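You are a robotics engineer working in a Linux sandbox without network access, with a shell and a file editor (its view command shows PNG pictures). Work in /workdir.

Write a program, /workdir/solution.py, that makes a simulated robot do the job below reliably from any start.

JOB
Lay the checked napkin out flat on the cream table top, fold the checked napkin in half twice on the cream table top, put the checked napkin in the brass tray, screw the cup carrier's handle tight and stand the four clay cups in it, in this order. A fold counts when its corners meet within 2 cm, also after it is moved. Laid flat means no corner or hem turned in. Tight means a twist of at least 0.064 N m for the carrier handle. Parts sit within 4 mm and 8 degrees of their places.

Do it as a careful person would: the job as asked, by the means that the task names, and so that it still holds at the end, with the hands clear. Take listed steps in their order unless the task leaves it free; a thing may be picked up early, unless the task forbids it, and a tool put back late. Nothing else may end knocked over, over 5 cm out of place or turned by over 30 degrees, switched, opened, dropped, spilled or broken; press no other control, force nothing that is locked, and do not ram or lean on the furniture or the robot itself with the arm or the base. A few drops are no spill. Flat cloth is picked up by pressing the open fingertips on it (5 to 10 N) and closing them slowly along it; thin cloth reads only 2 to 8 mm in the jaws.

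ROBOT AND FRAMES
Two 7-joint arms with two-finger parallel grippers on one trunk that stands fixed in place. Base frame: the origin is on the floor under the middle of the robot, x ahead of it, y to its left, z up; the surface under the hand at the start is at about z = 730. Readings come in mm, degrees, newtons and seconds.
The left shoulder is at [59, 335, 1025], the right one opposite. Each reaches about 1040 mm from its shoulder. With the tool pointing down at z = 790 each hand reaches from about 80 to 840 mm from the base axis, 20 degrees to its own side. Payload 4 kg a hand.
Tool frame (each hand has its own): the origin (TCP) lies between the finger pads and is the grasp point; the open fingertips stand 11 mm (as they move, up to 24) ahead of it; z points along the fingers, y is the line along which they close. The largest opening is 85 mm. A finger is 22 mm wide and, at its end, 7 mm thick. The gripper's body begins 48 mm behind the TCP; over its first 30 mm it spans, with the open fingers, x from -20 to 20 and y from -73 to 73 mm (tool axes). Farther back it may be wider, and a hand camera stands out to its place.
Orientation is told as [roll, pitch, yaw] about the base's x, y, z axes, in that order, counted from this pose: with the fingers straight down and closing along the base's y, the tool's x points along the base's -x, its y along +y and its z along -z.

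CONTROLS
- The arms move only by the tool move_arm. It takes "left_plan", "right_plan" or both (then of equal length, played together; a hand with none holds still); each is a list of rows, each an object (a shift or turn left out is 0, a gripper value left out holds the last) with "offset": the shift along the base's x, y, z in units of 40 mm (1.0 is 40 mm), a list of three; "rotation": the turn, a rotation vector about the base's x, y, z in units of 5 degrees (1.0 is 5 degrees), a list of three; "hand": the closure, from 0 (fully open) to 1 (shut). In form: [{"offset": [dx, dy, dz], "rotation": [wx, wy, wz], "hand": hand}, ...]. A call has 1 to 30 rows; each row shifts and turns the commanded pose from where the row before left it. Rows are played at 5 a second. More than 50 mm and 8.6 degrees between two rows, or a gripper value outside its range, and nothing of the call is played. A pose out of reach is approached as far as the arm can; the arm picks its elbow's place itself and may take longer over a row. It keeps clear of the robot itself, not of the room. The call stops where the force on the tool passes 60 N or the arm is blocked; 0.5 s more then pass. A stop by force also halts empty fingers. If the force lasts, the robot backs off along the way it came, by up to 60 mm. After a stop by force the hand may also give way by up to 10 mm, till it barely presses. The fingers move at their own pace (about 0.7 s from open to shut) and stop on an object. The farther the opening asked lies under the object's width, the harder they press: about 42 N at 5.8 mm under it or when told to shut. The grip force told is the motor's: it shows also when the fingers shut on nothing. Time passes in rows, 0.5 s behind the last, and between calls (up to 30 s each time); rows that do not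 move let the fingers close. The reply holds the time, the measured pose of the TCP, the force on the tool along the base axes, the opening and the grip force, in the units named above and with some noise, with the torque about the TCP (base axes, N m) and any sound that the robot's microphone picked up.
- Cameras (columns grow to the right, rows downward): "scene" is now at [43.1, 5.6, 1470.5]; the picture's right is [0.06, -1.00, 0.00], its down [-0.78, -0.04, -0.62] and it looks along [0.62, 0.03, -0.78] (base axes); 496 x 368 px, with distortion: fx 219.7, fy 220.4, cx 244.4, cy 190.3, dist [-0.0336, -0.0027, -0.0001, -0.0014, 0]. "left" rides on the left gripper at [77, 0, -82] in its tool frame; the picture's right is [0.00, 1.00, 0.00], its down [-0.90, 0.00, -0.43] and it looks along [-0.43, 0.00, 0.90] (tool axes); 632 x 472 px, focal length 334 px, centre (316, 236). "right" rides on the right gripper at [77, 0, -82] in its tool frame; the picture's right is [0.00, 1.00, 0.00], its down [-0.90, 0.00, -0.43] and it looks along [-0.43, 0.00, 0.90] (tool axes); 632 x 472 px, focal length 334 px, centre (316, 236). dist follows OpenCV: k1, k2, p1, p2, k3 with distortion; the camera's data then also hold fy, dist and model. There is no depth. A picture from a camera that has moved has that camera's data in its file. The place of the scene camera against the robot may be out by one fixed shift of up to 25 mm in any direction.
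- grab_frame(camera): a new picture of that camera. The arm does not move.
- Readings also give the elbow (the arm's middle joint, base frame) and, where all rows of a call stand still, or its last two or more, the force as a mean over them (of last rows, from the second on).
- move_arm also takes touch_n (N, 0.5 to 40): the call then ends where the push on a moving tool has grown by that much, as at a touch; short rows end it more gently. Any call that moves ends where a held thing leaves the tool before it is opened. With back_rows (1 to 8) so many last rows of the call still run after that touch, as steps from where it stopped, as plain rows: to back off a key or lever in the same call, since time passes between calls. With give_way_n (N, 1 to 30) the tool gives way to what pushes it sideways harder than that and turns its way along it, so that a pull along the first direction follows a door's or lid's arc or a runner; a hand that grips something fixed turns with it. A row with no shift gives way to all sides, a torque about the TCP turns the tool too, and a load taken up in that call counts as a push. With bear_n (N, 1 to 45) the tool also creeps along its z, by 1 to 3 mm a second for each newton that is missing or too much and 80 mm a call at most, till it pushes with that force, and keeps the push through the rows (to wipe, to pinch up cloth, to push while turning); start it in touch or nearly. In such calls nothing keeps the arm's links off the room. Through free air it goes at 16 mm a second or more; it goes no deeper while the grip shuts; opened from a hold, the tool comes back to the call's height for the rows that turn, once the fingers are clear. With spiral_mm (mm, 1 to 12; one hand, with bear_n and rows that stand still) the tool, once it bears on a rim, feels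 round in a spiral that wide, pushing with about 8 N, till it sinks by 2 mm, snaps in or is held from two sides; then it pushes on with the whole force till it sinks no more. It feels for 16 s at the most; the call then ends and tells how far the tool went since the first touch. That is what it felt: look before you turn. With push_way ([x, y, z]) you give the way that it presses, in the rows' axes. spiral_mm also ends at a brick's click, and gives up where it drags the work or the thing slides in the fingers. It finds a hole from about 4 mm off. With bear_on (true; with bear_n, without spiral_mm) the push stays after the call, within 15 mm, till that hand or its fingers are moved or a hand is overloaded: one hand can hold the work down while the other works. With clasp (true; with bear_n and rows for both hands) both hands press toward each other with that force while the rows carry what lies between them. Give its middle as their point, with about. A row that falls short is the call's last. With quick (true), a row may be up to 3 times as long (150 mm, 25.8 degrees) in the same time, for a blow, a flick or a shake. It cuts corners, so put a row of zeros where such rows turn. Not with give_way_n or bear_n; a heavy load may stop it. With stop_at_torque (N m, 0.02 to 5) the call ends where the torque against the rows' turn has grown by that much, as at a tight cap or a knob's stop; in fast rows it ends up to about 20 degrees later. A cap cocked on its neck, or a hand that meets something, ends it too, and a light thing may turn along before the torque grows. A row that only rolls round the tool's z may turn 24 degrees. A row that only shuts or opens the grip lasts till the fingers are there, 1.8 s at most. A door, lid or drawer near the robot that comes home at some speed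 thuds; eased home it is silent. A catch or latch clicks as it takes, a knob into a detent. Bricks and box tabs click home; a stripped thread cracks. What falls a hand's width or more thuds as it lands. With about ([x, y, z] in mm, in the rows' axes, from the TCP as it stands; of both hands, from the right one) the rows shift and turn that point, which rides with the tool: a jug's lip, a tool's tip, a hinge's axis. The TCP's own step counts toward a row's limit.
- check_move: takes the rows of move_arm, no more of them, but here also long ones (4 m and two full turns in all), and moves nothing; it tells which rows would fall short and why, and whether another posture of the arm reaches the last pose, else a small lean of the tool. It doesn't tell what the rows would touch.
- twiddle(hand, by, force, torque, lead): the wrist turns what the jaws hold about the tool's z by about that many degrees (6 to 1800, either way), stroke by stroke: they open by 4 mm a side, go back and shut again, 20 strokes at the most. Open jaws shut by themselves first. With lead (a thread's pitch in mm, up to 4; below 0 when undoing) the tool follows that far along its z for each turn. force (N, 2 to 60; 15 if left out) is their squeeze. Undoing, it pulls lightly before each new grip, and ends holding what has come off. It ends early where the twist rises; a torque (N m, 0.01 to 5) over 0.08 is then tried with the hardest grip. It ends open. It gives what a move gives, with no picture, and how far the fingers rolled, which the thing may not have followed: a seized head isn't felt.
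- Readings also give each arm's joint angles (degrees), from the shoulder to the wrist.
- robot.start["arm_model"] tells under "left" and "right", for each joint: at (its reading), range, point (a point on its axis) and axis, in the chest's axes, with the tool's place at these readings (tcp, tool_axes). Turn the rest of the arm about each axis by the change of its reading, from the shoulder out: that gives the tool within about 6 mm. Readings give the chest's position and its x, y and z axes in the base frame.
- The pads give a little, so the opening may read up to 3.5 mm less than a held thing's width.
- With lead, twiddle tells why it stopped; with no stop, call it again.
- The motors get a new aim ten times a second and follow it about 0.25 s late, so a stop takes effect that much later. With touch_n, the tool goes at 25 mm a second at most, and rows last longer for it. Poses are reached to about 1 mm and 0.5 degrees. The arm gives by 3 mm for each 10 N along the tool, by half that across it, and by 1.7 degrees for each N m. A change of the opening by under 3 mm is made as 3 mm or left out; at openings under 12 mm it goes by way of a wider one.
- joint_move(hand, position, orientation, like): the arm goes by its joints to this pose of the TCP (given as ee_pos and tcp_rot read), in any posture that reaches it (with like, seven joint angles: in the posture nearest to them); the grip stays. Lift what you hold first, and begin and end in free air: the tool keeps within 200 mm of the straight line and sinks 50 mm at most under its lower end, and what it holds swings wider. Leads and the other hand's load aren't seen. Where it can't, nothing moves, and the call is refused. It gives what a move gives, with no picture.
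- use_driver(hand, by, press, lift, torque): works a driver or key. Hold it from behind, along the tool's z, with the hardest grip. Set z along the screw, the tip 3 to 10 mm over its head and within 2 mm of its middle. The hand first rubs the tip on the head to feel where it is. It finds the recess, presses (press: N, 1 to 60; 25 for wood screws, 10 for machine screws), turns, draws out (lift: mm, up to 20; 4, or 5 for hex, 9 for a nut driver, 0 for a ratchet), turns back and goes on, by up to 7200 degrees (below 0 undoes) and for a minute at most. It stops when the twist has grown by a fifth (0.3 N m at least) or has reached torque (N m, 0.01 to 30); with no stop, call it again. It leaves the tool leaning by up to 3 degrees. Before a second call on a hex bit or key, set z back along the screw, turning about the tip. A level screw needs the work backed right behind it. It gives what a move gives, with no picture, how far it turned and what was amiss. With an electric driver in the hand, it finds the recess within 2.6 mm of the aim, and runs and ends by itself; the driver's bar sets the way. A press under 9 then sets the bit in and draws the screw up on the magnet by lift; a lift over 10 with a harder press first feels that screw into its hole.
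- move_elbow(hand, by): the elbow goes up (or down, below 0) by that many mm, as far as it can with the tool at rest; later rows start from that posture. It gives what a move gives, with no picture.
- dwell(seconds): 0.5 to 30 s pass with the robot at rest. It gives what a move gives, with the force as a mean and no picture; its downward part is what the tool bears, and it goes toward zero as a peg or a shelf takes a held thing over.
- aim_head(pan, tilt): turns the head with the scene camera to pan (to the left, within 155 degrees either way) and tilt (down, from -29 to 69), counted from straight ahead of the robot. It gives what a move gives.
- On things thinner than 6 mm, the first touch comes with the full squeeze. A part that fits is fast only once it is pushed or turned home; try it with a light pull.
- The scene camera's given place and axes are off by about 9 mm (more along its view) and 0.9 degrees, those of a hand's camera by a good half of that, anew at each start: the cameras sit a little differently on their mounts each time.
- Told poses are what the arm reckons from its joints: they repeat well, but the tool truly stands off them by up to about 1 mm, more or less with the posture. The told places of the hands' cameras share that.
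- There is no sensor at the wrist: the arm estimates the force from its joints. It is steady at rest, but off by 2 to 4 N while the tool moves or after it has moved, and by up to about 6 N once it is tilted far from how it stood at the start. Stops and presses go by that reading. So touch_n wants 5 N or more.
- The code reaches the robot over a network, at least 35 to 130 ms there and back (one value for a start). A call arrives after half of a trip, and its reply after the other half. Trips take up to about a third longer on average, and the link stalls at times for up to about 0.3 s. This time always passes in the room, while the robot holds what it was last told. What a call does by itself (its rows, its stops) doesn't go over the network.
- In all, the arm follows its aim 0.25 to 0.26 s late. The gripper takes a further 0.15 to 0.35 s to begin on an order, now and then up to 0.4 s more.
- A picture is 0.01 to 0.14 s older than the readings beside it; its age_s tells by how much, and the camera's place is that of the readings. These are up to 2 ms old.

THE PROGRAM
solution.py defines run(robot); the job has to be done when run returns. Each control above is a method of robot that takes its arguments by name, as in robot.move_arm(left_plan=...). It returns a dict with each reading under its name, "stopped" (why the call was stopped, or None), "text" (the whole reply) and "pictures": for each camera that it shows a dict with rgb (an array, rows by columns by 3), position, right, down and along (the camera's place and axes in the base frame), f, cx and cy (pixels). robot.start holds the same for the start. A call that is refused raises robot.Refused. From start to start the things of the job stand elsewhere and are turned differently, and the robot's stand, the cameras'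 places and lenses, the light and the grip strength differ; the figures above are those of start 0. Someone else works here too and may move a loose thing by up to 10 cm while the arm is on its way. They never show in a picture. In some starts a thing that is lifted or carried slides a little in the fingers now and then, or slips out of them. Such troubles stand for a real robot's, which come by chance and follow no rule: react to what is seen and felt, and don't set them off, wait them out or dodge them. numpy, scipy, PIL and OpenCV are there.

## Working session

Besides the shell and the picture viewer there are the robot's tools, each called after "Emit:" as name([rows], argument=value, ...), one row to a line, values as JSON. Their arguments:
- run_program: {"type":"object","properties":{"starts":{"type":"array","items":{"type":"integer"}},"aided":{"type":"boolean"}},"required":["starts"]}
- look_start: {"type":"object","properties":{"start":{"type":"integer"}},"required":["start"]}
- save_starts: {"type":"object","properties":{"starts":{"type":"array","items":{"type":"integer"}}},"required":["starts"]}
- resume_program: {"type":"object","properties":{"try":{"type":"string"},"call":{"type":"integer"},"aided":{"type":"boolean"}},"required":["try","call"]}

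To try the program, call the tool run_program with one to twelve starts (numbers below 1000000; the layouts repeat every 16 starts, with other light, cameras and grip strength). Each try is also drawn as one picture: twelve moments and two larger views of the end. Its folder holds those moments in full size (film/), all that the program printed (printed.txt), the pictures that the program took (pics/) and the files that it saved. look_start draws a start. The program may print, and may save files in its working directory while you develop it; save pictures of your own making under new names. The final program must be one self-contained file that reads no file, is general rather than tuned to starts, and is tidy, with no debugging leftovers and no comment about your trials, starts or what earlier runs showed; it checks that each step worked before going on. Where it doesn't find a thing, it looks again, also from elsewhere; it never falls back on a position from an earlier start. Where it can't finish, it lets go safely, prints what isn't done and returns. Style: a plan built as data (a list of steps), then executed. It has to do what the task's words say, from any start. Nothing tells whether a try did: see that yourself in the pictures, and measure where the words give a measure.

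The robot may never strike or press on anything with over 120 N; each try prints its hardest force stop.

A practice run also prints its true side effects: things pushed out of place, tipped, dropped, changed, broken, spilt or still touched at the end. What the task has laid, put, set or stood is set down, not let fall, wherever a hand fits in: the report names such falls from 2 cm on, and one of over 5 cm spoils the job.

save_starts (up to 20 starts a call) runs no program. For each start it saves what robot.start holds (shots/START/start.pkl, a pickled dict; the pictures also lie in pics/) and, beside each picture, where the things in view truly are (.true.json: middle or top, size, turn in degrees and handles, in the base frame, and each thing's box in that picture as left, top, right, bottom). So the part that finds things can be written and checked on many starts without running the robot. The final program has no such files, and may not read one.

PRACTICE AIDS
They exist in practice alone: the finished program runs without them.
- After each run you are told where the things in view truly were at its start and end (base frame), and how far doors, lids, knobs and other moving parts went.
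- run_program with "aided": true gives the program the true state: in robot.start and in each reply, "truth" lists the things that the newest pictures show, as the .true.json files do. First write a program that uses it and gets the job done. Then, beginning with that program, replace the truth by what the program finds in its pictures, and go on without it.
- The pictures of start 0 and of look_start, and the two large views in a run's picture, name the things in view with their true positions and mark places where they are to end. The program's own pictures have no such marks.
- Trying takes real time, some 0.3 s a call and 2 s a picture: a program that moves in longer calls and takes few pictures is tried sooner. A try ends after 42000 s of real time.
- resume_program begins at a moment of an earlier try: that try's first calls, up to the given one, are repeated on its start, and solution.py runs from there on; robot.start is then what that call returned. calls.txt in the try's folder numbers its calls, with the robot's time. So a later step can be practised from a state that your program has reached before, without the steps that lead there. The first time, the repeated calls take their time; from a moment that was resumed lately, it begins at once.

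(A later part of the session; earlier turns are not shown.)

```bash
cd /workdir; cat src/cloth.py
```

```text
from cell import *

# --- The napkin ---
HEM_SPAN, BUNDLE_SPAN, TAUT_DIAGONAL = 295.0, 330.0, 462.0
FOLD_OPENING = 38.0
PRESS_CREEP = 1.7       # a hand that presses on the table gives way outward
PINCH_FORCE, SMOOTH_FORCE, FIRM_GRIP = 7.0, 4.0, 24.0
LEAST_CLOTH, STIFF_RIDGE, MOST_CLOTH = 0.5, 5.0, 16.0
AWAY, TOWARD = 1, -1
# Ways to lay a hem: where it ends (x from the table's middle), and the path as (mm before the end, height, speed).
HEM_LAYS = {AWAY: (35, [(380, 350, 240), (380, 170, 200), (120, 60, 200), (0, 5, 140)]),
            TOWARD: (-277, [(430, 350, 240), (430, 325, 100), (260, 250, 200), (60, 60, 200), (0, 4, 120)])}
DRAPE = [(235, 195, 240), (235, 165, 100), (124, 119, 200), (45, 30, 200), (0, 7, 110)]
SCOOP_OPENING, SCOOP_BITE, SCOOP_LEAN, OVER_RIM = 36.0, 26.0, 12.0, 40.0
MOST_LAYS = 7
GAP_IN_STRIP, GAP_ON_TABLE, GAP_IN_TRAY = 17.5, 20.5, 18.5


@dataclass(frozen=True)
class Bite:
    """How a corner is pinched: the opening, how far inside the corner, and the push on the table."""
    opening: float
    inset: float
    force: float


CORNER_BITE, WIDE_BITE = Bite(30, 17, PINCH_FORCE), Bite(38, 21, PINCH_FORCE)
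STROKE_BITE, TOP_LAYER_BITE = Bite(30, 29, SMOOTH_FORCE), Bite(20, 27, SMOOTH_FORCE)


@dataclass(frozen=True)
class Hold:
    """Two hands on one cloth: how far apart they are, and their yaws counted from the line right to left."""
    span: float
    yaws: tuple

    def poses(self, middle, line=90.0, width=None, lean=None):
        """With a lean, the hands lean only that way and no farther than they can."""
        return {side: reachable(side, Pose(middle + sign * self.span / 2 * heading(line), line + yaw,
                                           np.zeros(3) if lean is None else lean, width), None if lean is None else unit(lean))
                for side, sign, yaw in zip((LEFT, RIGHT), (1, -1), self.yaws)}

    def path(self, end, lead, points, line=90.0):
        return [Leg(self.poses(end - back * lead + height * UP, line, lean=-slant[0] * lead if any(slant) else None), speed)
                for back, height, speed, *slant in points]


def each(sides, rows):
    return {f"{side}_plan": rows for side in sides}


def lane(cell):
    """The y of the napkin's middle at which it keeps clear of what stands on the left."""
    limits = [cell.table[1] - 115, cell.handle[1] - 255, cell.carrier[0][1] - 310] + [cup[1] - 230 for cup in cell.cups]
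    return max(min(limits), cell.table[1] - 220)


def see_napkin(cell, near=None, height=490):
    """Finds the napkin, at first looking from that high over the point or over the napkin's lane."""
    def whole(look):
        napkin = find_napkin(look, cell.table, near[2] + 2)
        return napkin if napkin and napkin.whole else None

    near = at_height([cell.table[0] - 100, lane(cell)], TABLE_Z) if near is None else near
    cell.napkin = cell.search("the napkin", whole, RIGHT, near, height, {LEFT: cell.resting(LEFT)})
    cell.note_standing(cell.last_look)
    return cell.napkin


def over(poses, height):
    return {side: pose.but(tip=at_height(pose.tip, TABLE_Z + height)) for side, pose in poses.items()}


def hover(cell, poses, aim=None):
    """Brings these hands over the napkin and checks that it still lies where it was seen last. If there is
    an aim, each hand looks from close by, and aim(side, look) tells where its fingertips are to go."""
    before = cell.last_look
    cell.travel({side: reachable(side, pose) for side, pose in over(poses, 60).items()})
    for side in [side for side in (RIGHT, LEFT) if side in poses][:2 if aim else 1]:
        if has_moved("red", before, cell.look(side), over(poses, 1)[side].tip):
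            raise Trouble("the napkin has been moved")
        if aim:
            tip = aim(side, cell.last_look)
            poses = {**poses, side: poses[side].but(tip=tip - PRESS_CREEP * heading(azimuth(tip - SHOULDER[side])))}
    return poses


def press_on(rig, poses, force, height=3.0):
    """Presses the fingertips of these hovering hands on the napkin."""
    rig.reach(Leg(over(poses, 20), speed=140), Leg(over(poses, height), speed=140))
    rig.call("move_arm", bear_n=force, **each(poses, [{}] * 4))


def pinch(rig, poses, force=PINCH_FORCE):
    press_on(rig, poses, force)
    shut(rig, poses)


def shut(rig, sides, force=FIRM_GRIP, width=STIFF_RIDGE):
    """Shuts these hands on the cloth. Jaws that stopped before it gave way hold it with less than that force
    or stay wider apart than that, so they ease off and shut again."""
    rig.call("move_arm", **each(sides, [{"hand": 1.0}]))
    for ease in (3.5, 3.5, 8, 12):
        weak = [side for side in sides if has_cloth(rig, side)
                and (rig.reading[f"{side}_grasp_force"] < force or rig.width(side) > width)]
        if weak:
            rig.call("move_arm", **{f"{side}_plan": [{"hand": closure(rig.width(side) + ease)}, {"hand": 1.0}] for side in weak})
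    if not all(has_cloth(rig, side) for side in sides):
        raise Trouble("the jaws have not caught the napkin")


def has_cloth(rig, side):
    return LEAST_CLOTH < rig.width(side) < MOST_CLOTH


def holds(rig):
    return has_cloth(rig, LEFT) and has_cloth(rig, RIGHT)


def corner_grips(cell, side, corner, turn, bite=CORNER_BITE):
    """The poses to pinch the corner if the hand is to turn by that much afterwards, each after its worth."""
    grips = []
    for flip, slant, lean in product((0, 180), (0, 25, -25), (0, 12, -12, 24, -24)):
        yaw = azimuth(corner.inward) + flip + slant
        with suppress(Trouble):
            pose = Pose(corner.tip + bite.inset * corner.inward, yaw, lean * heading(yaw), bite.opening)
            pose = reachable(side, pose, heading(yaw))
            pose = pose.shifted(np.clip(0.7 * (pose.lean @ corner.inward), 0, 9) * corner.inward)
            roll = (yaw - arm_azimuth(side, pose)) % 360
            room = min(cell.clearance(pose, bite.opening), 12)
            if room > 2 and 15 < roll < 345 and 30 < roll + turn < 330:
                grips.append(((room - 12) / 6 - abs(slant) / 100 - abs(lean) / 100 - abs(roll + turn - 180) / 600, pose))
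    return grips


def best_grip(cell, side, corner, bite):
    return max(corner_grips(cell, side, corner, 0, bite), key=lambda grip: grip[0], default=(0, None))[1]


def choose_corners(cell, napkin, last_lead, shunned, bite):
    """The poses to pinch the two corners that look most like the ends of a hem, and the way to lay that hem."""
    choices = []
    for left, right in permutations(napkin.corners(), 2):
        turn = wrap(90 - azimuth(left.tip - right.tip))
        outward = (left.tip + right.tip) / 2 - napkin.middle
        lead = AWAY if outward @ np.cross(left.tip - right.tip, UP) > 0 else TOWARD
        whole_hem = apart(left.tip, right.tip) > NAPKIN_SIDE - 22
        worth = pair_score(left, right) + (0.7 * (lead != last_lead) if napkin.spread < 0.8
                                           else 0.5 * (lead == AWAY) + whole_hem * (1 + 2 * (abs(turn) < 45)))
        worth -= 0.7 * sum(apart(corner.tip, spot) < 40 for corner in (left, right) for spot in shunned) ** 2
        if apart(left.tip, right.tip) > 170 and abs(turn) < 100:
            choices.append((worth, left, right, lead, turn))
    best, chosen = -np.inf, None
    for worth, left, right, lead, turn in sorted(choices, key=lambda choice: -choice[0]):
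        if worth < best:
            break
        for first, second in product(corner_grips(cell, LEFT, left, turn, bite),
                                     corner_grips(cell, RIGHT, right, turn, bite)):
            poses = {LEFT: first[1], RIGHT: second[1]}
            if worth + first[0] + second[0] > best and hands_apart(poses) > 30:
                best, chosen = worth + first[0] + second[0], (poses, lead)
    if not chosen:
        raise Trouble("no two corners of the napkin can be taken")
    return chosen


def lay_hem(cell, poses, lead):
    """Lifts the pinched corners, draws the cloth taut between them and lays it down behind them."""
    rig = cell.rig
    between = poses[LEFT].tip - poses[RIGHT].tip
    hold = Hold(np.linalg.norm(between) - 15, tuple(poses[side].yaw - azimuth(between) for side in (LEFT, RIGHT)))
    x, points = HEM_LAYS[lead]
    end = at_height([cell.table[0] + x, lane(cell)], TABLE_Z)
    lifted = at_height([cell.table[0] - 170, lane(cell)], TABLE_Z + 340)
    middle = poses[RIGHT].tip + between / 2
    rig.reach(Leg(hold.poses(middle + [-20, -25, 150], azimuth(between)), speed=200), Leg(hold.poses(lifted)))
    if hold.span < HEM_SPAN - 15:
        wide = replace(hold, span=BUNDLE_SPAN if cell.napkin.spread < 0.3 else HEM_SPAN)
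        taut = rig.move(Leg(wide.poses(lifted), speed=18), touch_n=5)
        hold = replace(hold, span=apart(rig.pose(LEFT).tip, rig.pose(RIGHT).tip) - 8) if taut else wide
    elif hold.span < HEM_SPAN + 15:
        hold = replace(hold, span=HEM_SPAN)
    if not holds(rig):
        raise Trouble("the napkin has slipped out of a hand")
    rig.reach(*hold.path(end, lead * heading(0), points))
    spread_corners(rig, 7)


def spread_corners(rig, by):
    """Opens the jaws while they press on the hem's ends and move apart, which flattens what they had gathered."""
    outward = unit(rig.pose(LEFT).tip - rig.pose(RIGHT).tip) * [1, 1, 0]
    rig.call("move_arm", bear_n=SMOOTH_FORCE, **{
        f"{side}_plan": [{}, {}, {"offset": (sign * by * outward / 40).tolist(), "hand": closure(CORNER_BITE.opening)}, {}, {}]
        for side, sign in ((LEFT, 1), (RIGHT, -1))})
    rig.reach(Leg({side: rig.pose(side).shifted(50 * UP) for side in (LEFT, RIGHT)}))


def is_open(napkin):
    """Whether no more than wrinkles are left."""
    return napkin.spread > 0.9 and side_lengths(napkin.quadrangle()).min() > NAPKIN_SIDE - 26 and napkin.blunt().max() < 11


def is_flat(napkin):
    return (napkin.spread > 0.935 and side_lengths(napkin.quadrangle()).min() > NAPKIN_SIDE - 19
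            and napkin.blunt().max() < 9)


def next_stroke(cell):
    """The two places of the open napkin that most need stroking apart, and how far each; None if there are none."""
    corners, quadrangle = cell.napkin.four_corners(), cell.napkin.quadrangle()
    diagonals = [apart(corners[index].tip, corners[index + 2].tip) for index in (0, 1)]
    for right, left in (quadrangle[[1, 2]], quadrangle[[0, 3]]):
        along = unit(left - right)
        inside = unit(cell.napkin.middle - (left + right) / 2)
        short = wrinkled_by(cell.last_look, (left + right) / 2 + 20 * inside, along)
        if short > 2.5 and is_flat(cell.napkin):
            return {LEFT: Corner(left + 27 * inside, -along), RIGHT: Corner(right + 27 * inside, along)}, 3 + short / 2
    if is_flat(cell.napkin) and np.ptp(diagonals) < 4:
        return None
    return (dict(zip((RIGHT, LEFT), corners[np.argmin(diagonals)::2])),
            3 + 0.42 * (max(*diagonals, TAUT_DIAGONAL) - min(diagonals)))


def smooth(cell):
    """Strokes the open napkin outward, along a wrinkled hem or its shorter diagonal, till it is flat and square."""
    rig = cell.rig
    for _ in range(5):
        ends, stroke = (is_open(cell.napkin) and next_stroke(cell)) or ({}, 0)
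        poses = {side: best_grip(cell, side, corner, STROKE_BITE) for side, corner in ends.items()}
        if not ends or not all(poses.values()):
            return
        press_on(rig, hover(cell, poses), SMOOTH_FORCE)
        rig.call("move_arm", bear_n=SMOOTH_FORCE, **{
            f"{side}_plan": [{"offset": (-stroke * corner.inward / 40).tolist()}, {}] for side, corner in ends.items()})
        rig.reach(Leg({side: rig.pose(side).shifted(50 * UP) for side in ends}))
        see_napkin(cell)


def put_down(cell, side):
    """Lets go with the other hand, and lays out what hangs from this one."""
    rig, other = cell.rig, RIGHT if side == LEFT else LEFT
    if rig.pose(side).tip[2] > TABLE_Z + 80:
        spot = at_height([cell.table[0], lane(cell) + (100 if side == LEFT else -60)], TABLE_Z + 10)
        rig.move(Leg({other: rig.pose(other).but(width=30)}, rows=4))
        rig.move(Leg({other: cell.resting(other), side: reachable(side, Pose(spot + [-250, 0, 250], 180))}),
                 Leg({side: reachable(side, Pose(spot, 180))}, speed=180))


def drop_hold(cell):
    """Lets go of the napkin, low over the table."""
    for side in (LEFT, RIGHT):
        if has_cloth(cell.rig, side):
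            put_down(cell, side)
    cell.rig.move(Leg({side: cell.rig.pose(side).but(width=32) for side in (LEFT, RIGHT)}, rows=4))


def open_packet(cell):
    """Opens the twice folded napkin like a book: the left hand turns the top corner over, the right hand
    takes the corner below it, and they lay out the hem between them."""
    rig, corner = cell.rig, cell.napkin.four_corners()[1]
    spot = corner.tip + TOP_LAYER_BITE.inset * corner.inward
    top, below = (reachable(side, Pose(spot, yaw, width=TOP_LAYER_BITE.opening), heading(yaw))
                  for side, yaw in ((LEFT, 298), (RIGHT, 165)))
    cell.travel({RIGHT: cell.resting(RIGHT)})
    pinch(rig, hover(cell, {LEFT: top}), TOP_LAYER_BITE.force)
    rig.reach(*(Leg({LEFT: reachable(LEFT, Pose(spot + way * heading(125) + height * UP, top.yaw))}, speed=150)
                for way, height in ((40, 65), (110, 85), (175, 55))))
    cell.travel(over({RIGHT: below}, 60))
    pinch(rig, {RIGHT: below}, TOP_LAYER_BITE.force)
    lay_hem(cell, {side: rig.pose(side) for side in (LEFT, RIGHT)}, AWAY)


def lay_flat(cell):
    """Lays one hem after the other and smooths the napkin till it is flat. Spots where laying did not help are
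    shunned. After a miss the jaws take in more cloth; of a folded napkin they take the top layer alone."""
    lead, shunned, bite = TOWARD, [], CORNER_BITE
    cell.folds = 0
    see_napkin(cell)
    smooth(cell)
    for _ in range(MOST_LAYS):
        before, poses = cell.napkin, {}
        if is_flat(before):
            return
        if is_folded(before, 1):
            bite = TOP_LAYER_BITE
            shunned = shunned or list(before.quadrangle()[2:])
        try:
            if is_folded(before, 2):
                open_packet(cell)
                lead = AWAY
            else:
                poses, way = choose_corners(cell, before, lead, shunned, bite)
                pinch(cell.rig, hover(cell, poses), bite.force)
                lay_hem(cell, poses, way)
                lead = way
            shunned, bite = [cell.rig.pose(side).tip for side in (LEFT, RIGHT)], CORNER_BITE
        except Trouble as trouble:
            print(f"Taking the napkin again: {trouble}.")
            shunned += [pose.tip for side, pose in poses.items() if not has_cloth(cell.rig, side)]
            bite = WIDE_BITE
            drop_hold(cell)
        shunned = shunned if see_napkin(cell).spread < before.spread + 0.1 else []
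        smooth(cell)
    if not is_flat(cell.napkin):
        raise Trouble("the napkin does not lie flat")


def shake_out(cell):
    """Lifts the napkin by the top layer's far right corner till it hangs loose, and lays it down behind the tray."""
    rig = cell.rig
    corners = see_napkin(cell, cell.napkin.middle).corners()
    grips = [(worth + corner.tip @ heading(-45) / 50, pose) for corner in corners
             for worth, pose in corner_grips(cell, RIGHT, corner, 0, TOP_LAYER_BITE)]
    if not grips:
        raise Trouble("no corner of the napkin can be taken")
    cell.travel({LEFT: cell.resting(LEFT)})
    pose = max(grips, key=lambda grip: grip[0])[1]
    pinch(rig, hover(cell, {RIGHT: pose}), TOP_LAYER_BITE.force)
    cell.folds, spot = 0, packet_place(cell)
    rig.reach(*(Leg({RIGHT: reachable(RIGHT, Pose(tip, pose.yaw))}, speed=200) for tip in (
        pose.tip + [-60, 40, 250], spot + [-20, 0, 470], spot + [-20, 0, 430], spot + [min(270, 870 - spot[0]), 0, 8])))
    drop_hold(cell)
    if touches_tray(cell, see_napkin(cell, spot + [100, 0, 0])) or is_folded(cell.napkin, 2):
        raise Trouble("the napkin has not come along")


def drape(cell, yaws, end, lead, line, points, nudge=UP):
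    """Lifts the held line of the cloth till both sides hang, stands it at the end with them trailing, and lets go."""
    rig = cell.rig
    left, right = rig.pose(LEFT).tip, rig.pose(RIGHT).tip
    hold = Hold(apart(left, right) - 1, yaws)
    rig.reach(Leg(hold.poses(at_height((left + right) / 2, TABLE_Z + 190), azimuth(left - right)), speed=200))
    if not holds(rig):
        raise Trouble("the napkin has slipped out of a hand")
    path = hold.path(end, lead, points, line)
    rig.reach(*path)
    let_stand(cell, path[-1].goals, nudge)


def let_stand(cell, poses, nudge=0 * UP):
    def shifted(by):
        return {side: pose.shifted(by).but(width=24) for side, pose in poses.items()}

    cell.rig.reach(Leg(shifted(0), rows=2), Leg(shifted(nudge * UP), rows=2), Leg(shifted(nudge), speed=50), Leg(shifted(nudge + 48 * UP)))


def long_drape(run):
    """A path on which hanging layers meet the table at a flat angle. The hands lean, so that the layers bend little."""
    return [(run, 195, 240, 45), (run, 168, 100, 45), (run - 125, 125, 200, 45), (run - 215, 45, 200, 30), (0, 7, 160, 12)]


def packet_place(cell):
    """Where the crease of the twice folded napkin is laid, with room for the tray before it."""
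    return at_height([max(cell.table[0] - 77, 565), max(lane(cell) + 3, cell.table[1] - 130)], TABLE_Z)


def pinch_middle(cell, yaws, insets, allowances=(0, 0)):
    """Pinches the line that halves the cloth between its near and far edge: left and right by the insets inside
    the edges, and by the allowances beyond it. The overview tells how that line lies to the stripes, and a
    close look where they are."""
    def aim(side, look):
        index, outward = (0, across) if side == LEFT else (1, -across)
        edge = find_edge(look, ends[index], outward)
        middle = to_stripe(look, edge - 15 * outward - beyond[index] * ahead, ahead, 9)
        return edge + (middle + allowances[index]) * ahead - insets[index] * outward

    corners = cell.napkin.quadrangle()
    beyond = [wider_margin(cell.last_look, corners) * STRIPE_OFF_MIDDLE] * 2
    ends = [cloth_middle(cell.last_look, corners, inset) for inset in (17, -17)]
    across = unit(ends[0] - ends[1])
    ahead = np.cross(across, UP)
    if cell.folds:
        between_layers = np.clip((corners[:2].mean(0) - ends[1]) @ ahead, -5, 5)
        beyond[1], ends[1] = beyond[1] + between_layers, ends[1] + between_layers * ahead
    hold = Hold(apart(*ends) + 2 * 17 - sum(insets), yaws)
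    poses = hold.poses((ends[0] + ends[1] + (insets[1] - insets[0]) * across) / 2, azimuth(across), FOLD_OPENING)
    pinch(cell.rig, hover(cell, poses, aim))


def is_folded(napkin, folds):
    """Whether the outline is that of the napkin after so many folds."""
    sides = side_lengths(napkin.box())[:2] - np.array([2 / folds, 1]) * NAPKIN_SIDE / 2
    return np.abs(sides).max() < 20 and napkin.spread > 0.85 / 2 ** folds


def corners_meet(cell, folds, limit):
    """The limit leaves a margin for the estimate's error, which is given up after many tries."""
    return is_folded(cell.napkin, folds) and cell.napkin.gap(folds) < limit + np.clip(cell.packets - 3, 0, 2)


def check_fold(cell, folds, near, limit):
    if folds == 2:
        cell.withdraw(LEFT)
    see_napkin(cell, near, 490 if folds == 1 else 340)
    if not corners_meet(cell, folds, limit):
        raise Trouble("its corners do not meet")
    cell.folds = folds


def fold_first(cell):
    """Lifts the middle line, turns it to point ahead and lays the doubled napkin toward the left."""
    pinch_middle(cell, (180, 180), (9, 9))
    end = at_height([cell.table[0] - 123, lane(cell) + 105], TABLE_Z)
    drape(cell, (180, 180), end, heading(90), 0, DRAPE, np.array([0, 18, 1]))
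    check_fold(cell, 1, end - [0, 83, 0], GAP_IN_STRIP)


def fold_second(cell):
    """Lifts the strip's middle, by the crease and by both layers, and lays it down toward the robot."""
    pinch_middle(cell, (180, 0), (9, 24), (2, 1))
    if cell.rig.width(RIGHT) > STIFF_RIDGE:
        spread_corners(cell.rig, 0)
        raise Trouble("the jaws do not close on both its layers")
    end = packet_place(cell)
    drape(cell, (180, 0), end, heading(180), 90, long_drape(min(cell.table[0] + 290, 900) - end[0]))
    cell.packets += 1
    check_fold(cell, 2, end + [83, 0, 0], GAP_ON_TABLE)


def fetch_tray(cell):
    """Draws the tray round to the near side of the folded napkin."""
    right, _, _, left = cell.napkin.quadrangle()
    place = at_height([min(left[0], right[0]) - TRAY_SIDE / 2 - 46, (left[1] + right[1]) / 2], TABLE_Z)
    slide_tray(cell, cell.tray[0], lambda tray: [(at_height([place[0], tray[0][1]], TABLE_Z), 0.0), (place, 0.0)])


def scoop(cell):
    """Pinches the folded napkin's crease. The finger on top stands still, so that no layer slides over another."""
    right, _, _, left = see_napkin(cell, cell.napkin.middle, 340).quadrangle()
    line = azimuth(left - right)
    inward = heading(line - 90)
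    middle = (left + right) / 2 + 8 * heading(line) + (SCOOP_BITE - SCOOP_OPENING / 2) * inward
    poses = Hold(apart(left, right) - 34, (180, 0)).poses(middle, line, SCOOP_OPENING, SCOOP_LEAN * inward)
    if min(cell.clearance(pose, pose.width) for pose in poses.values()) < 1:
        raise Trouble("the tray stands too near it")
    press_on(cell.rig, hover(cell, poses), PINCH_FORCE, 8)
    widths, step = np.linspace(SCOOP_OPENING, 2, int(SCOOP_OPENING / 3.5), retstep=True)
    rows = [{"offset": (-step / 2 * inward / 40).tolist(), "hand": closure(width)} for width in widths[1:]]
    cell.rig.call("move_arm", bear_n=PINCH_FORCE, **each(poses, rows + [{}]))
    shut(cell.rig, poses, 10, MOST_CLOTH)


def put_in_tray(cell):
    """Draws the folded napkin by its crease over the tray's rim, so low that its layers stay on one another."""
    rig, middle = cell.rig, cell.tray[0]
    scoop(cell)
    held = {side: rig.pose(side) for side in (LEFT, RIGHT)}
    start = (held[LEFT].tip + held[RIGHT].tip) / 2

    def at(x, height):
        return {side: reachable(side, pose.shifted(at_height([x, start[1]], TABLE_Z + height) - start), heading(0))
                for side, pose in held.items()}

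    rim, end = middle[0] + TRAY_SIDE / 2, middle[0] - 72
    rig.reach(Leg(at(start[0] - 12, OVER_RIM), speed=100), Leg(at(rim - 45, OVER_RIM), speed=100),
              Leg(at(end + 25, TRAY_FLOOR + 12), speed=100), Leg(at(end, TRAY_FLOOR + 7), speed=70))
    let_stand(cell, at(end, TRAY_FLOOR + 7))
    check_fold(cell, 2, middle + TRAY_FLOOR * UP, GAP_IN_TRAY)
    if np.abs(cell.napkin.outline - middle)[:, :2].max() > TRAY_SIDE / 2 - 4:
        raise Trouble("it lies on the tray's rim")
    cell.folded_away = True


def touches_tray(cell, napkin):
    middle, yaw = cell.tray
    return np.abs((napkin.outline - middle) @ np.c_[heading(yaw), heading(yaw + 90)]).max(1).min() < TRAY_SIDE / 2


def napkin_needs(cell):
    """The action that the napkin calls for as it lies now."""
    if touches_tray(cell, see_napkin(cell, cell.napkin.middle)):
        return loosen
    if cell.folds == 1 and corners_meet(cell, 1, GAP_IN_STRIP + 2):
        return fold_second
    if cell.folds == 2 and corners_meet(cell, 2, GAP_ON_TABLE + 2):
        return fetch_tray
    return park_tray


def loosen(cell):
    """A napkin that has been worked on in vain is shaken out."""
    if cell.napkin:
        shake_out(cell)
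```

```bash
cd /workdir; cat src/header.txt src/job.py src/cell.py src/var.py src/exp9.py
```

```text
"""Folds the napkin into the tray, screws the carrier's handle on and stands the four cups in the carrier.

All places come from the hand cameras. The napkin is laid flat hem by hem with both hands, and folded by
lifting its middle line and laying it down with both halves trailing. PLAN, at the end, lists the steps.
"""
from contextlib import suppress
from dataclasses import dataclass, replace
from itertools import permutations, product

import cv2
import numpy as np
from scipy.ndimage import gaussian_filter1d, minimum_filter1d
from scipy.optimize import least_squares, linear_sum_assignment
from scipy.spatial.transform import Rotation
from carrier import *
from cloth import *

# --- The job ---


def let_go(cell):
    """Sets down what is still held, opens the hands and lifts them off the table."""
    rig = cell.rig
    if cell.table is None:
        return
    for side in (LEFT, RIGHT):
        with suppress(Trouble):
            if has_cloth(rig, side) and not cell.folded_away:
                put_down(cell, side)
            pose = rig.pose(side)
            if rig.reading[f"{side}_grasp_force"] > 3 and rig.width(side) > MOST_CLOTH:
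                rig.move(Leg({side: pose.but(tip=at_height(pose.tip, TABLE_Z))}, speed=25), touch_n=5)
    with suppress(Trouble):
        free = {side: rig.pose(side).but(width=min(max(rig.width(side) + 12, 28), OPEN)) for side in (LEFT, RIGHT)}
        rig.move(Leg(free), Leg(free, rows=3), Leg({side: reachable(side, pose.but(
            tip=at_height(pose.tip, max(pose.tip[2], CLEAR_Z + 50)))) for side, pose in free.items()}))
    for side in (LEFT, RIGHT):
        if abs(rig.reading[f"{side}_joint angles"][2]) > 50 or rig.reading[f"{side}_joint angles"][5] < 0:
            with suppress(Trouble):
                rig.swing(side, cell.resting(side))


def clear_hands(cell):
    cell.travel({side: cell.resting(side) for side in (LEFT, RIGHT)})


@dataclass(frozen=True)
class Step:
    """The action raises Trouble unless it finds its aim reached. After that, `resume` tells
    with which action to go on; without one, the same action is tried again."""
    aim: str
    action: callable
    tries: int = 4
    resume: callable = None


PLAN = [
    Step("find how the hand cameras sit", calibrate),
    Step("find the table and the things on it", survey),
    Step("loosen the napkin", loosen),
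    Step("make room for the napkin", park_tray),
    Step("lay the napkin out flat", lay_flat, 4, lambda cell: loosen),
    Step("fold the napkin in half", fold_first, 6, napkin_needs),
    Step("fold the napkin in half again", fold_second, 8, napkin_needs),
    Step("draw the tray up", fetch_tray),
    Step("put the napkin in the tray", put_in_tray, 6, napkin_needs),
    Step("slide the tray back to its place", return_tray),
    Step("make room round the carrier", draw_carrier),
    Step("stand the handle on the carrier's stud", set_handle, 6),
    Step("screw the handle tight", tighten, 4, lambda cell: set_handle),
    Step("stand the four cups in the carrier", stand_cups, 10),
    Step("take the hands clear", clear_hands),
]


def execute(cell, plan):
    actions = [step.action for step in plan]
    failures, index, resume = [0] * len(plan), 0, None
    while index < len(plan):
        try:
            index, resume = actions.index(resume(cell)) if resume else index, None
            plan[index].action(cell)
            index += 1
        except (Trouble, ValueError, cv2.error) as trouble:
            print(f"Could not {plan[index].aim}: {trouble}.")
            let_go(cell)
            failures[index] += 1
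            resume = plan[index].resume
            if failures[index] == plan[index].tries:
                print("Not done: " + "; ".join(step.aim for step in plan[index:-1]) + ".")
                return
    print("The job is done.")


def run(robot):
    execute(Cell(Rig(robot)), PLAN)
from find import *

# --- The table and what stands on it ---
CLEAR_Z = 915.0                             # fingertips this high pass over everything
WALL_ROOM = 150.0                           # this far from the wall at the table's left edge, a hand turns freely
BACK_ZONE = np.array([95.0, -10.0])         # a leaflet leans back behind this point (from the table's middle)
BACK_SLOPE = 54.0
GLANCES = np.array([[0, 0, 0], [-60, 50, 30], [40, -70, 50], [-40, -110, 20], [30, 120, 40]], float)


def column(foot, radius, height):
    """Points on an upright cylinder."""
    return (foot + radius * circle(24) + np.linspace(0, height, 9)[:, None, None] * UP).reshape(-1, 3)


def rim(middle, yaw, side, height):
    """Points on the upper edges and the lower corners of a square thing."""
    corners = rectangle(at_height(middle, TABLE_Z + height), yaw, side, side)
    return np.vstack([np.linspace(corners, np.roll(corners, 1, axis=0), 25).reshape(-1, 3), corners - height * UP])


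class Cell:
    """What is known of the table, and the ways to find out more and to move over it."""

    def __init__(self, rig):
        self.rig = rig
        self.mounts, self.tints = {}, {}
        self.table = self.tray = self.tray_home = self.carrier = self.handle = self.napkin = None
        self.cups, self.fallen = [], []
        self.folds, self.packets, self.folded_away = 0, 0, False
        self.last_look = None

    def at(self, x, y, height=0.0):
        """A point counted from the table's middle."""
        return self.table + [x, y, height]

    def wall(self):
        return self.table[1] + TABLE_HALF[1]

    def look(self, side):
        picture = self.rig.call("grab_frame", camera=side)["pictures"][side]
        self.last_look = Look(picture, self.mounts[side], self.rig.pose(side), self.rig.width(side), self.tints.get(side))
        self.tints[side] = self.last_look.table_tint
        return self.last_look

    def search(self, what, finder, side, target, height, others=None):
        """Looks down on the target, then from elsewhere, till the finder finds its thing."""
        for glance in GLANCES:
            spot = at_height(target + glance, target[2])
            spot[1] = min(spot[1], self.wall() - 105) if side == LEFT else spot[1]
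            self.travel({side: looking(side, spot, height + glance[2]), **(others or {})})
            found = finder(self.look(side))
            if found is not None:
                return found
        raise Trouble(f"{what} cannot be found")

    def resting(self, side):
        """Where a hand waits, out of the other's way and view."""
        return reachable(side, Pose(self.at(-170, 260 if side == LEFT else -300, 290), 180, width=OPEN))

    def withdraw(self, side):
        """Takes a hand that has worked close to the other one to its rest, so that the elbow stays up."""
        pose = self.rig.pose(side)
        self.rig.reach(Leg({side: reachable(side, pose.but(tip=at_height(pose.tip, max(pose.tip[2], CLEAR_Z + 50))))}))
        if self.rig.swing(side, self.resting(side)):
            raise Trouble(f"the {side} arm was stopped on its way to rest")

    def travel(self, goals, over=CLEAR_Z):
        """Takes the hands to their goals, crossing the table no lower than `over` and away from the wall."""
        def raised(poses, limit=np.inf):
            tips = {side: np.clip(pose.tip, [-np.inf, -np.inf, over], [np.inf, limit, np.inf]) for side, pose in poses.items()}
            return Leg({side: pose if (tips[side] == pose.tip).all() else reachable(side, pose.but(tip=tips[side]))
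                        for side, pose in poses.items()}, rows=0)

        now = {side: self.rig.pose(side) for side in goals}
        turning = LEFT in goals and abs(wrap(goals[LEFT].yaw - now[LEFT].yaw)) > 15
        limit = self.wall() - WALL_ROOM if turning else np.inf
        self.rig.reach(raised(now), raised(now, limit), raised(goals, limit), raised(goals), Leg(goals))

    def things(self, but=None):
        """The points of each thing that stands about, but for the one at `but`."""
        upright = [(cup, CUP_RADIUS, CUP_HEIGHT) for cup in self.cups] + [(self.handle, HANDLE_RADIUS, HANDLE_HEIGHT)]
        return [rim(*self.carrier, 2 * CARRIER_HALF, CARRIER_TOP), rim(*self.tray, TRAY_SIDE, TRAY_RIM)] + [
            column(*thing) for thing in upright if thing[0] is not None and (but is None or apart(thing[0], but) > 20)]

    def clearance(self, pose, width, but=None):
        """How near the hand comes to the wall, the leaflet, the things and, behind its fingers, the table."""
        blocks = hand_corners(pose, width) - self.table
        x, y, z = blocks.reshape(-1, 3).T
        slope = np.radians(BACK_SLOPE)
        leaflet = np.maximum(BACK_ZONE[1] - y, z * np.cos(slope) - (x - BACK_ZONE[0]) * np.sin(slope))
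        return min(hand_distance(pose, width, np.vstack(self.things(but) + self.fallen)), leaflet.min(),
                   TABLE_HALF[1] - y.max(), blocks[2:, :, 2].min())

    def note_standing(self, look):
        """Takes over what the look shows of the carrier, its handle and the cups; True if all are known."""
        self.carrier = find_carrier(look, self.table) or self.carrier
        handle = find_handle(look, self.table)
        self.handle = self.handle if handle is None else handle
        self.note_cups(look, find_cups(look, self.table))
        return True if self.carrier and self.handle is not None and len(self.cups) == 4 else None

    def note_cups(self, look, cups):
        """Keeps the cups known before, unless the look shows that they are gone."""
        self.cups = (cups + [old for old in self.cups if all(apart(old, cup) > 45 for cup in cups)
                             and not shows_table(look, old + CUP_HEIGHT * UP, CUP_RADIUS - 8)])[:4]


def calibrate(cell):
    """Finds how the hand cameras sit on their mounts."""
    rig = cell.rig
    for side in (LEFT, RIGHT):
        mount = find_mount(rig.robot.start["pictures"][side], rig.pose(side))
        cell.mounts[side] = np.zeros(6) if mount is None else mount


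def survey(cell):
    """Finds the table and the things that stand on it."""
    right, left = np.array([470.0, -280.0, TABLE_Z]), np.array([560.0, 300.0, TABLE_Z])
    for side, target in ((LEFT, left), (RIGHT, right)):
        if cell.rig.swing(side, looking(side, target, 470)):
            raise Trouble(f"the {side} arm was stopped on its way to look")
    cell.table = cell.search("the table", find_table, RIGHT, right, 470)
    cell.search("the carrier with its handle and cups", cell.note_standing, LEFT, cell.at(-60, 270), 500,
                {RIGHT: looking(RIGHT, cell.at(-70, -250), 470)})


def slide_tray(cell, near, route):
    """Takes the tray, which is near that point, by its near rim and slides it through the places (middle and yaw)
    that the route gives for it."""
    def grip(place, height, width=None):
        middle, yaw = place
        return {RIGHT: reachable(RIGHT, Pose(at_height(middle - (TRAY_SIDE / 2 - 1.5) * heading(yaw), TABLE_Z + height),
                                             yaw + 90, width=width), heading(yaw))}

    rig = cell.rig
    cell.tray = cell.search("the tray", lambda look: find_tray(look, cell.table), RIGHT, near, 470)
    before, places = cell.last_look, route(cell.tray)
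    place, yaw = places[-1]
    if apart(cell.tray[0], place) < 12 and abs(cell.tray[1] - yaw) < 4:
        return
    cell.travel(grip(cell.tray, 70, 36))
    if has_moved("brass", before, cell.look(RIGHT), grip(cell.tray, TRAY_RIM)[RIGHT].tip):
        raise Trouble("the tray has been moved")
    rig.reach(Leg(grip(cell.tray, 10), speed=150), Leg(grip(cell.tray, 10, SHUT)))
    if not 1 < rig.width(RIGHT) < 8:
        raise Trouble("the tray's rim is not in the jaws")
    rig.reach(*(Leg(grip(stop, 10), speed=160) for stop in places), Leg(grip((place, yaw), 10)),
              Leg(grip((place, yaw), 10, 30)), Leg(grip((place, yaw), 70)))
    cell.tray = (place, yaw)


def park_tray(cell):
    def back_corner(tray):
        cell.tray_home = cell.tray_home or tray
        corner = cell.at(192, -345)
        return [(at_height([tray[0][0], corner[1]], TABLE_Z), 0.0)] * bool(tray[0][1] > corner[1] + 100) + [(corner, 0.0)]

    slide_tray(cell, cell.tray[0] if cell.tray else cell.at(-70, -250), back_corner)


def return_tray(cell):
    slide_tray(cell, cell.tray[0], lambda tray: [cell.tray_home])
from devjob import *
def main(robot):
    c=start(robot); LIMIT[0]=8400
    try: go(c)
    except Exception: traceback.print_exc(file=sys.stdout)
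from devjob import *
def main(robot):
    c=start(robot,'088_start607/states/075.pkl'); c.folds=2
    def tell(*a,**k): c.rig.pic('scene'); log('     c',r0(c.rig.corners()-c.table),[r0(c.rig.pose(s).tip-c.table) for s in(LEFT,RIGHT)])
    wrapf(cloth,'pinch',tell,tell); wrapf(cloth,'spread_corners',None,tell)
    cloth.MOST_LAYS=1
    steps(c,lambda c:cloth.lay_flat(c))
```

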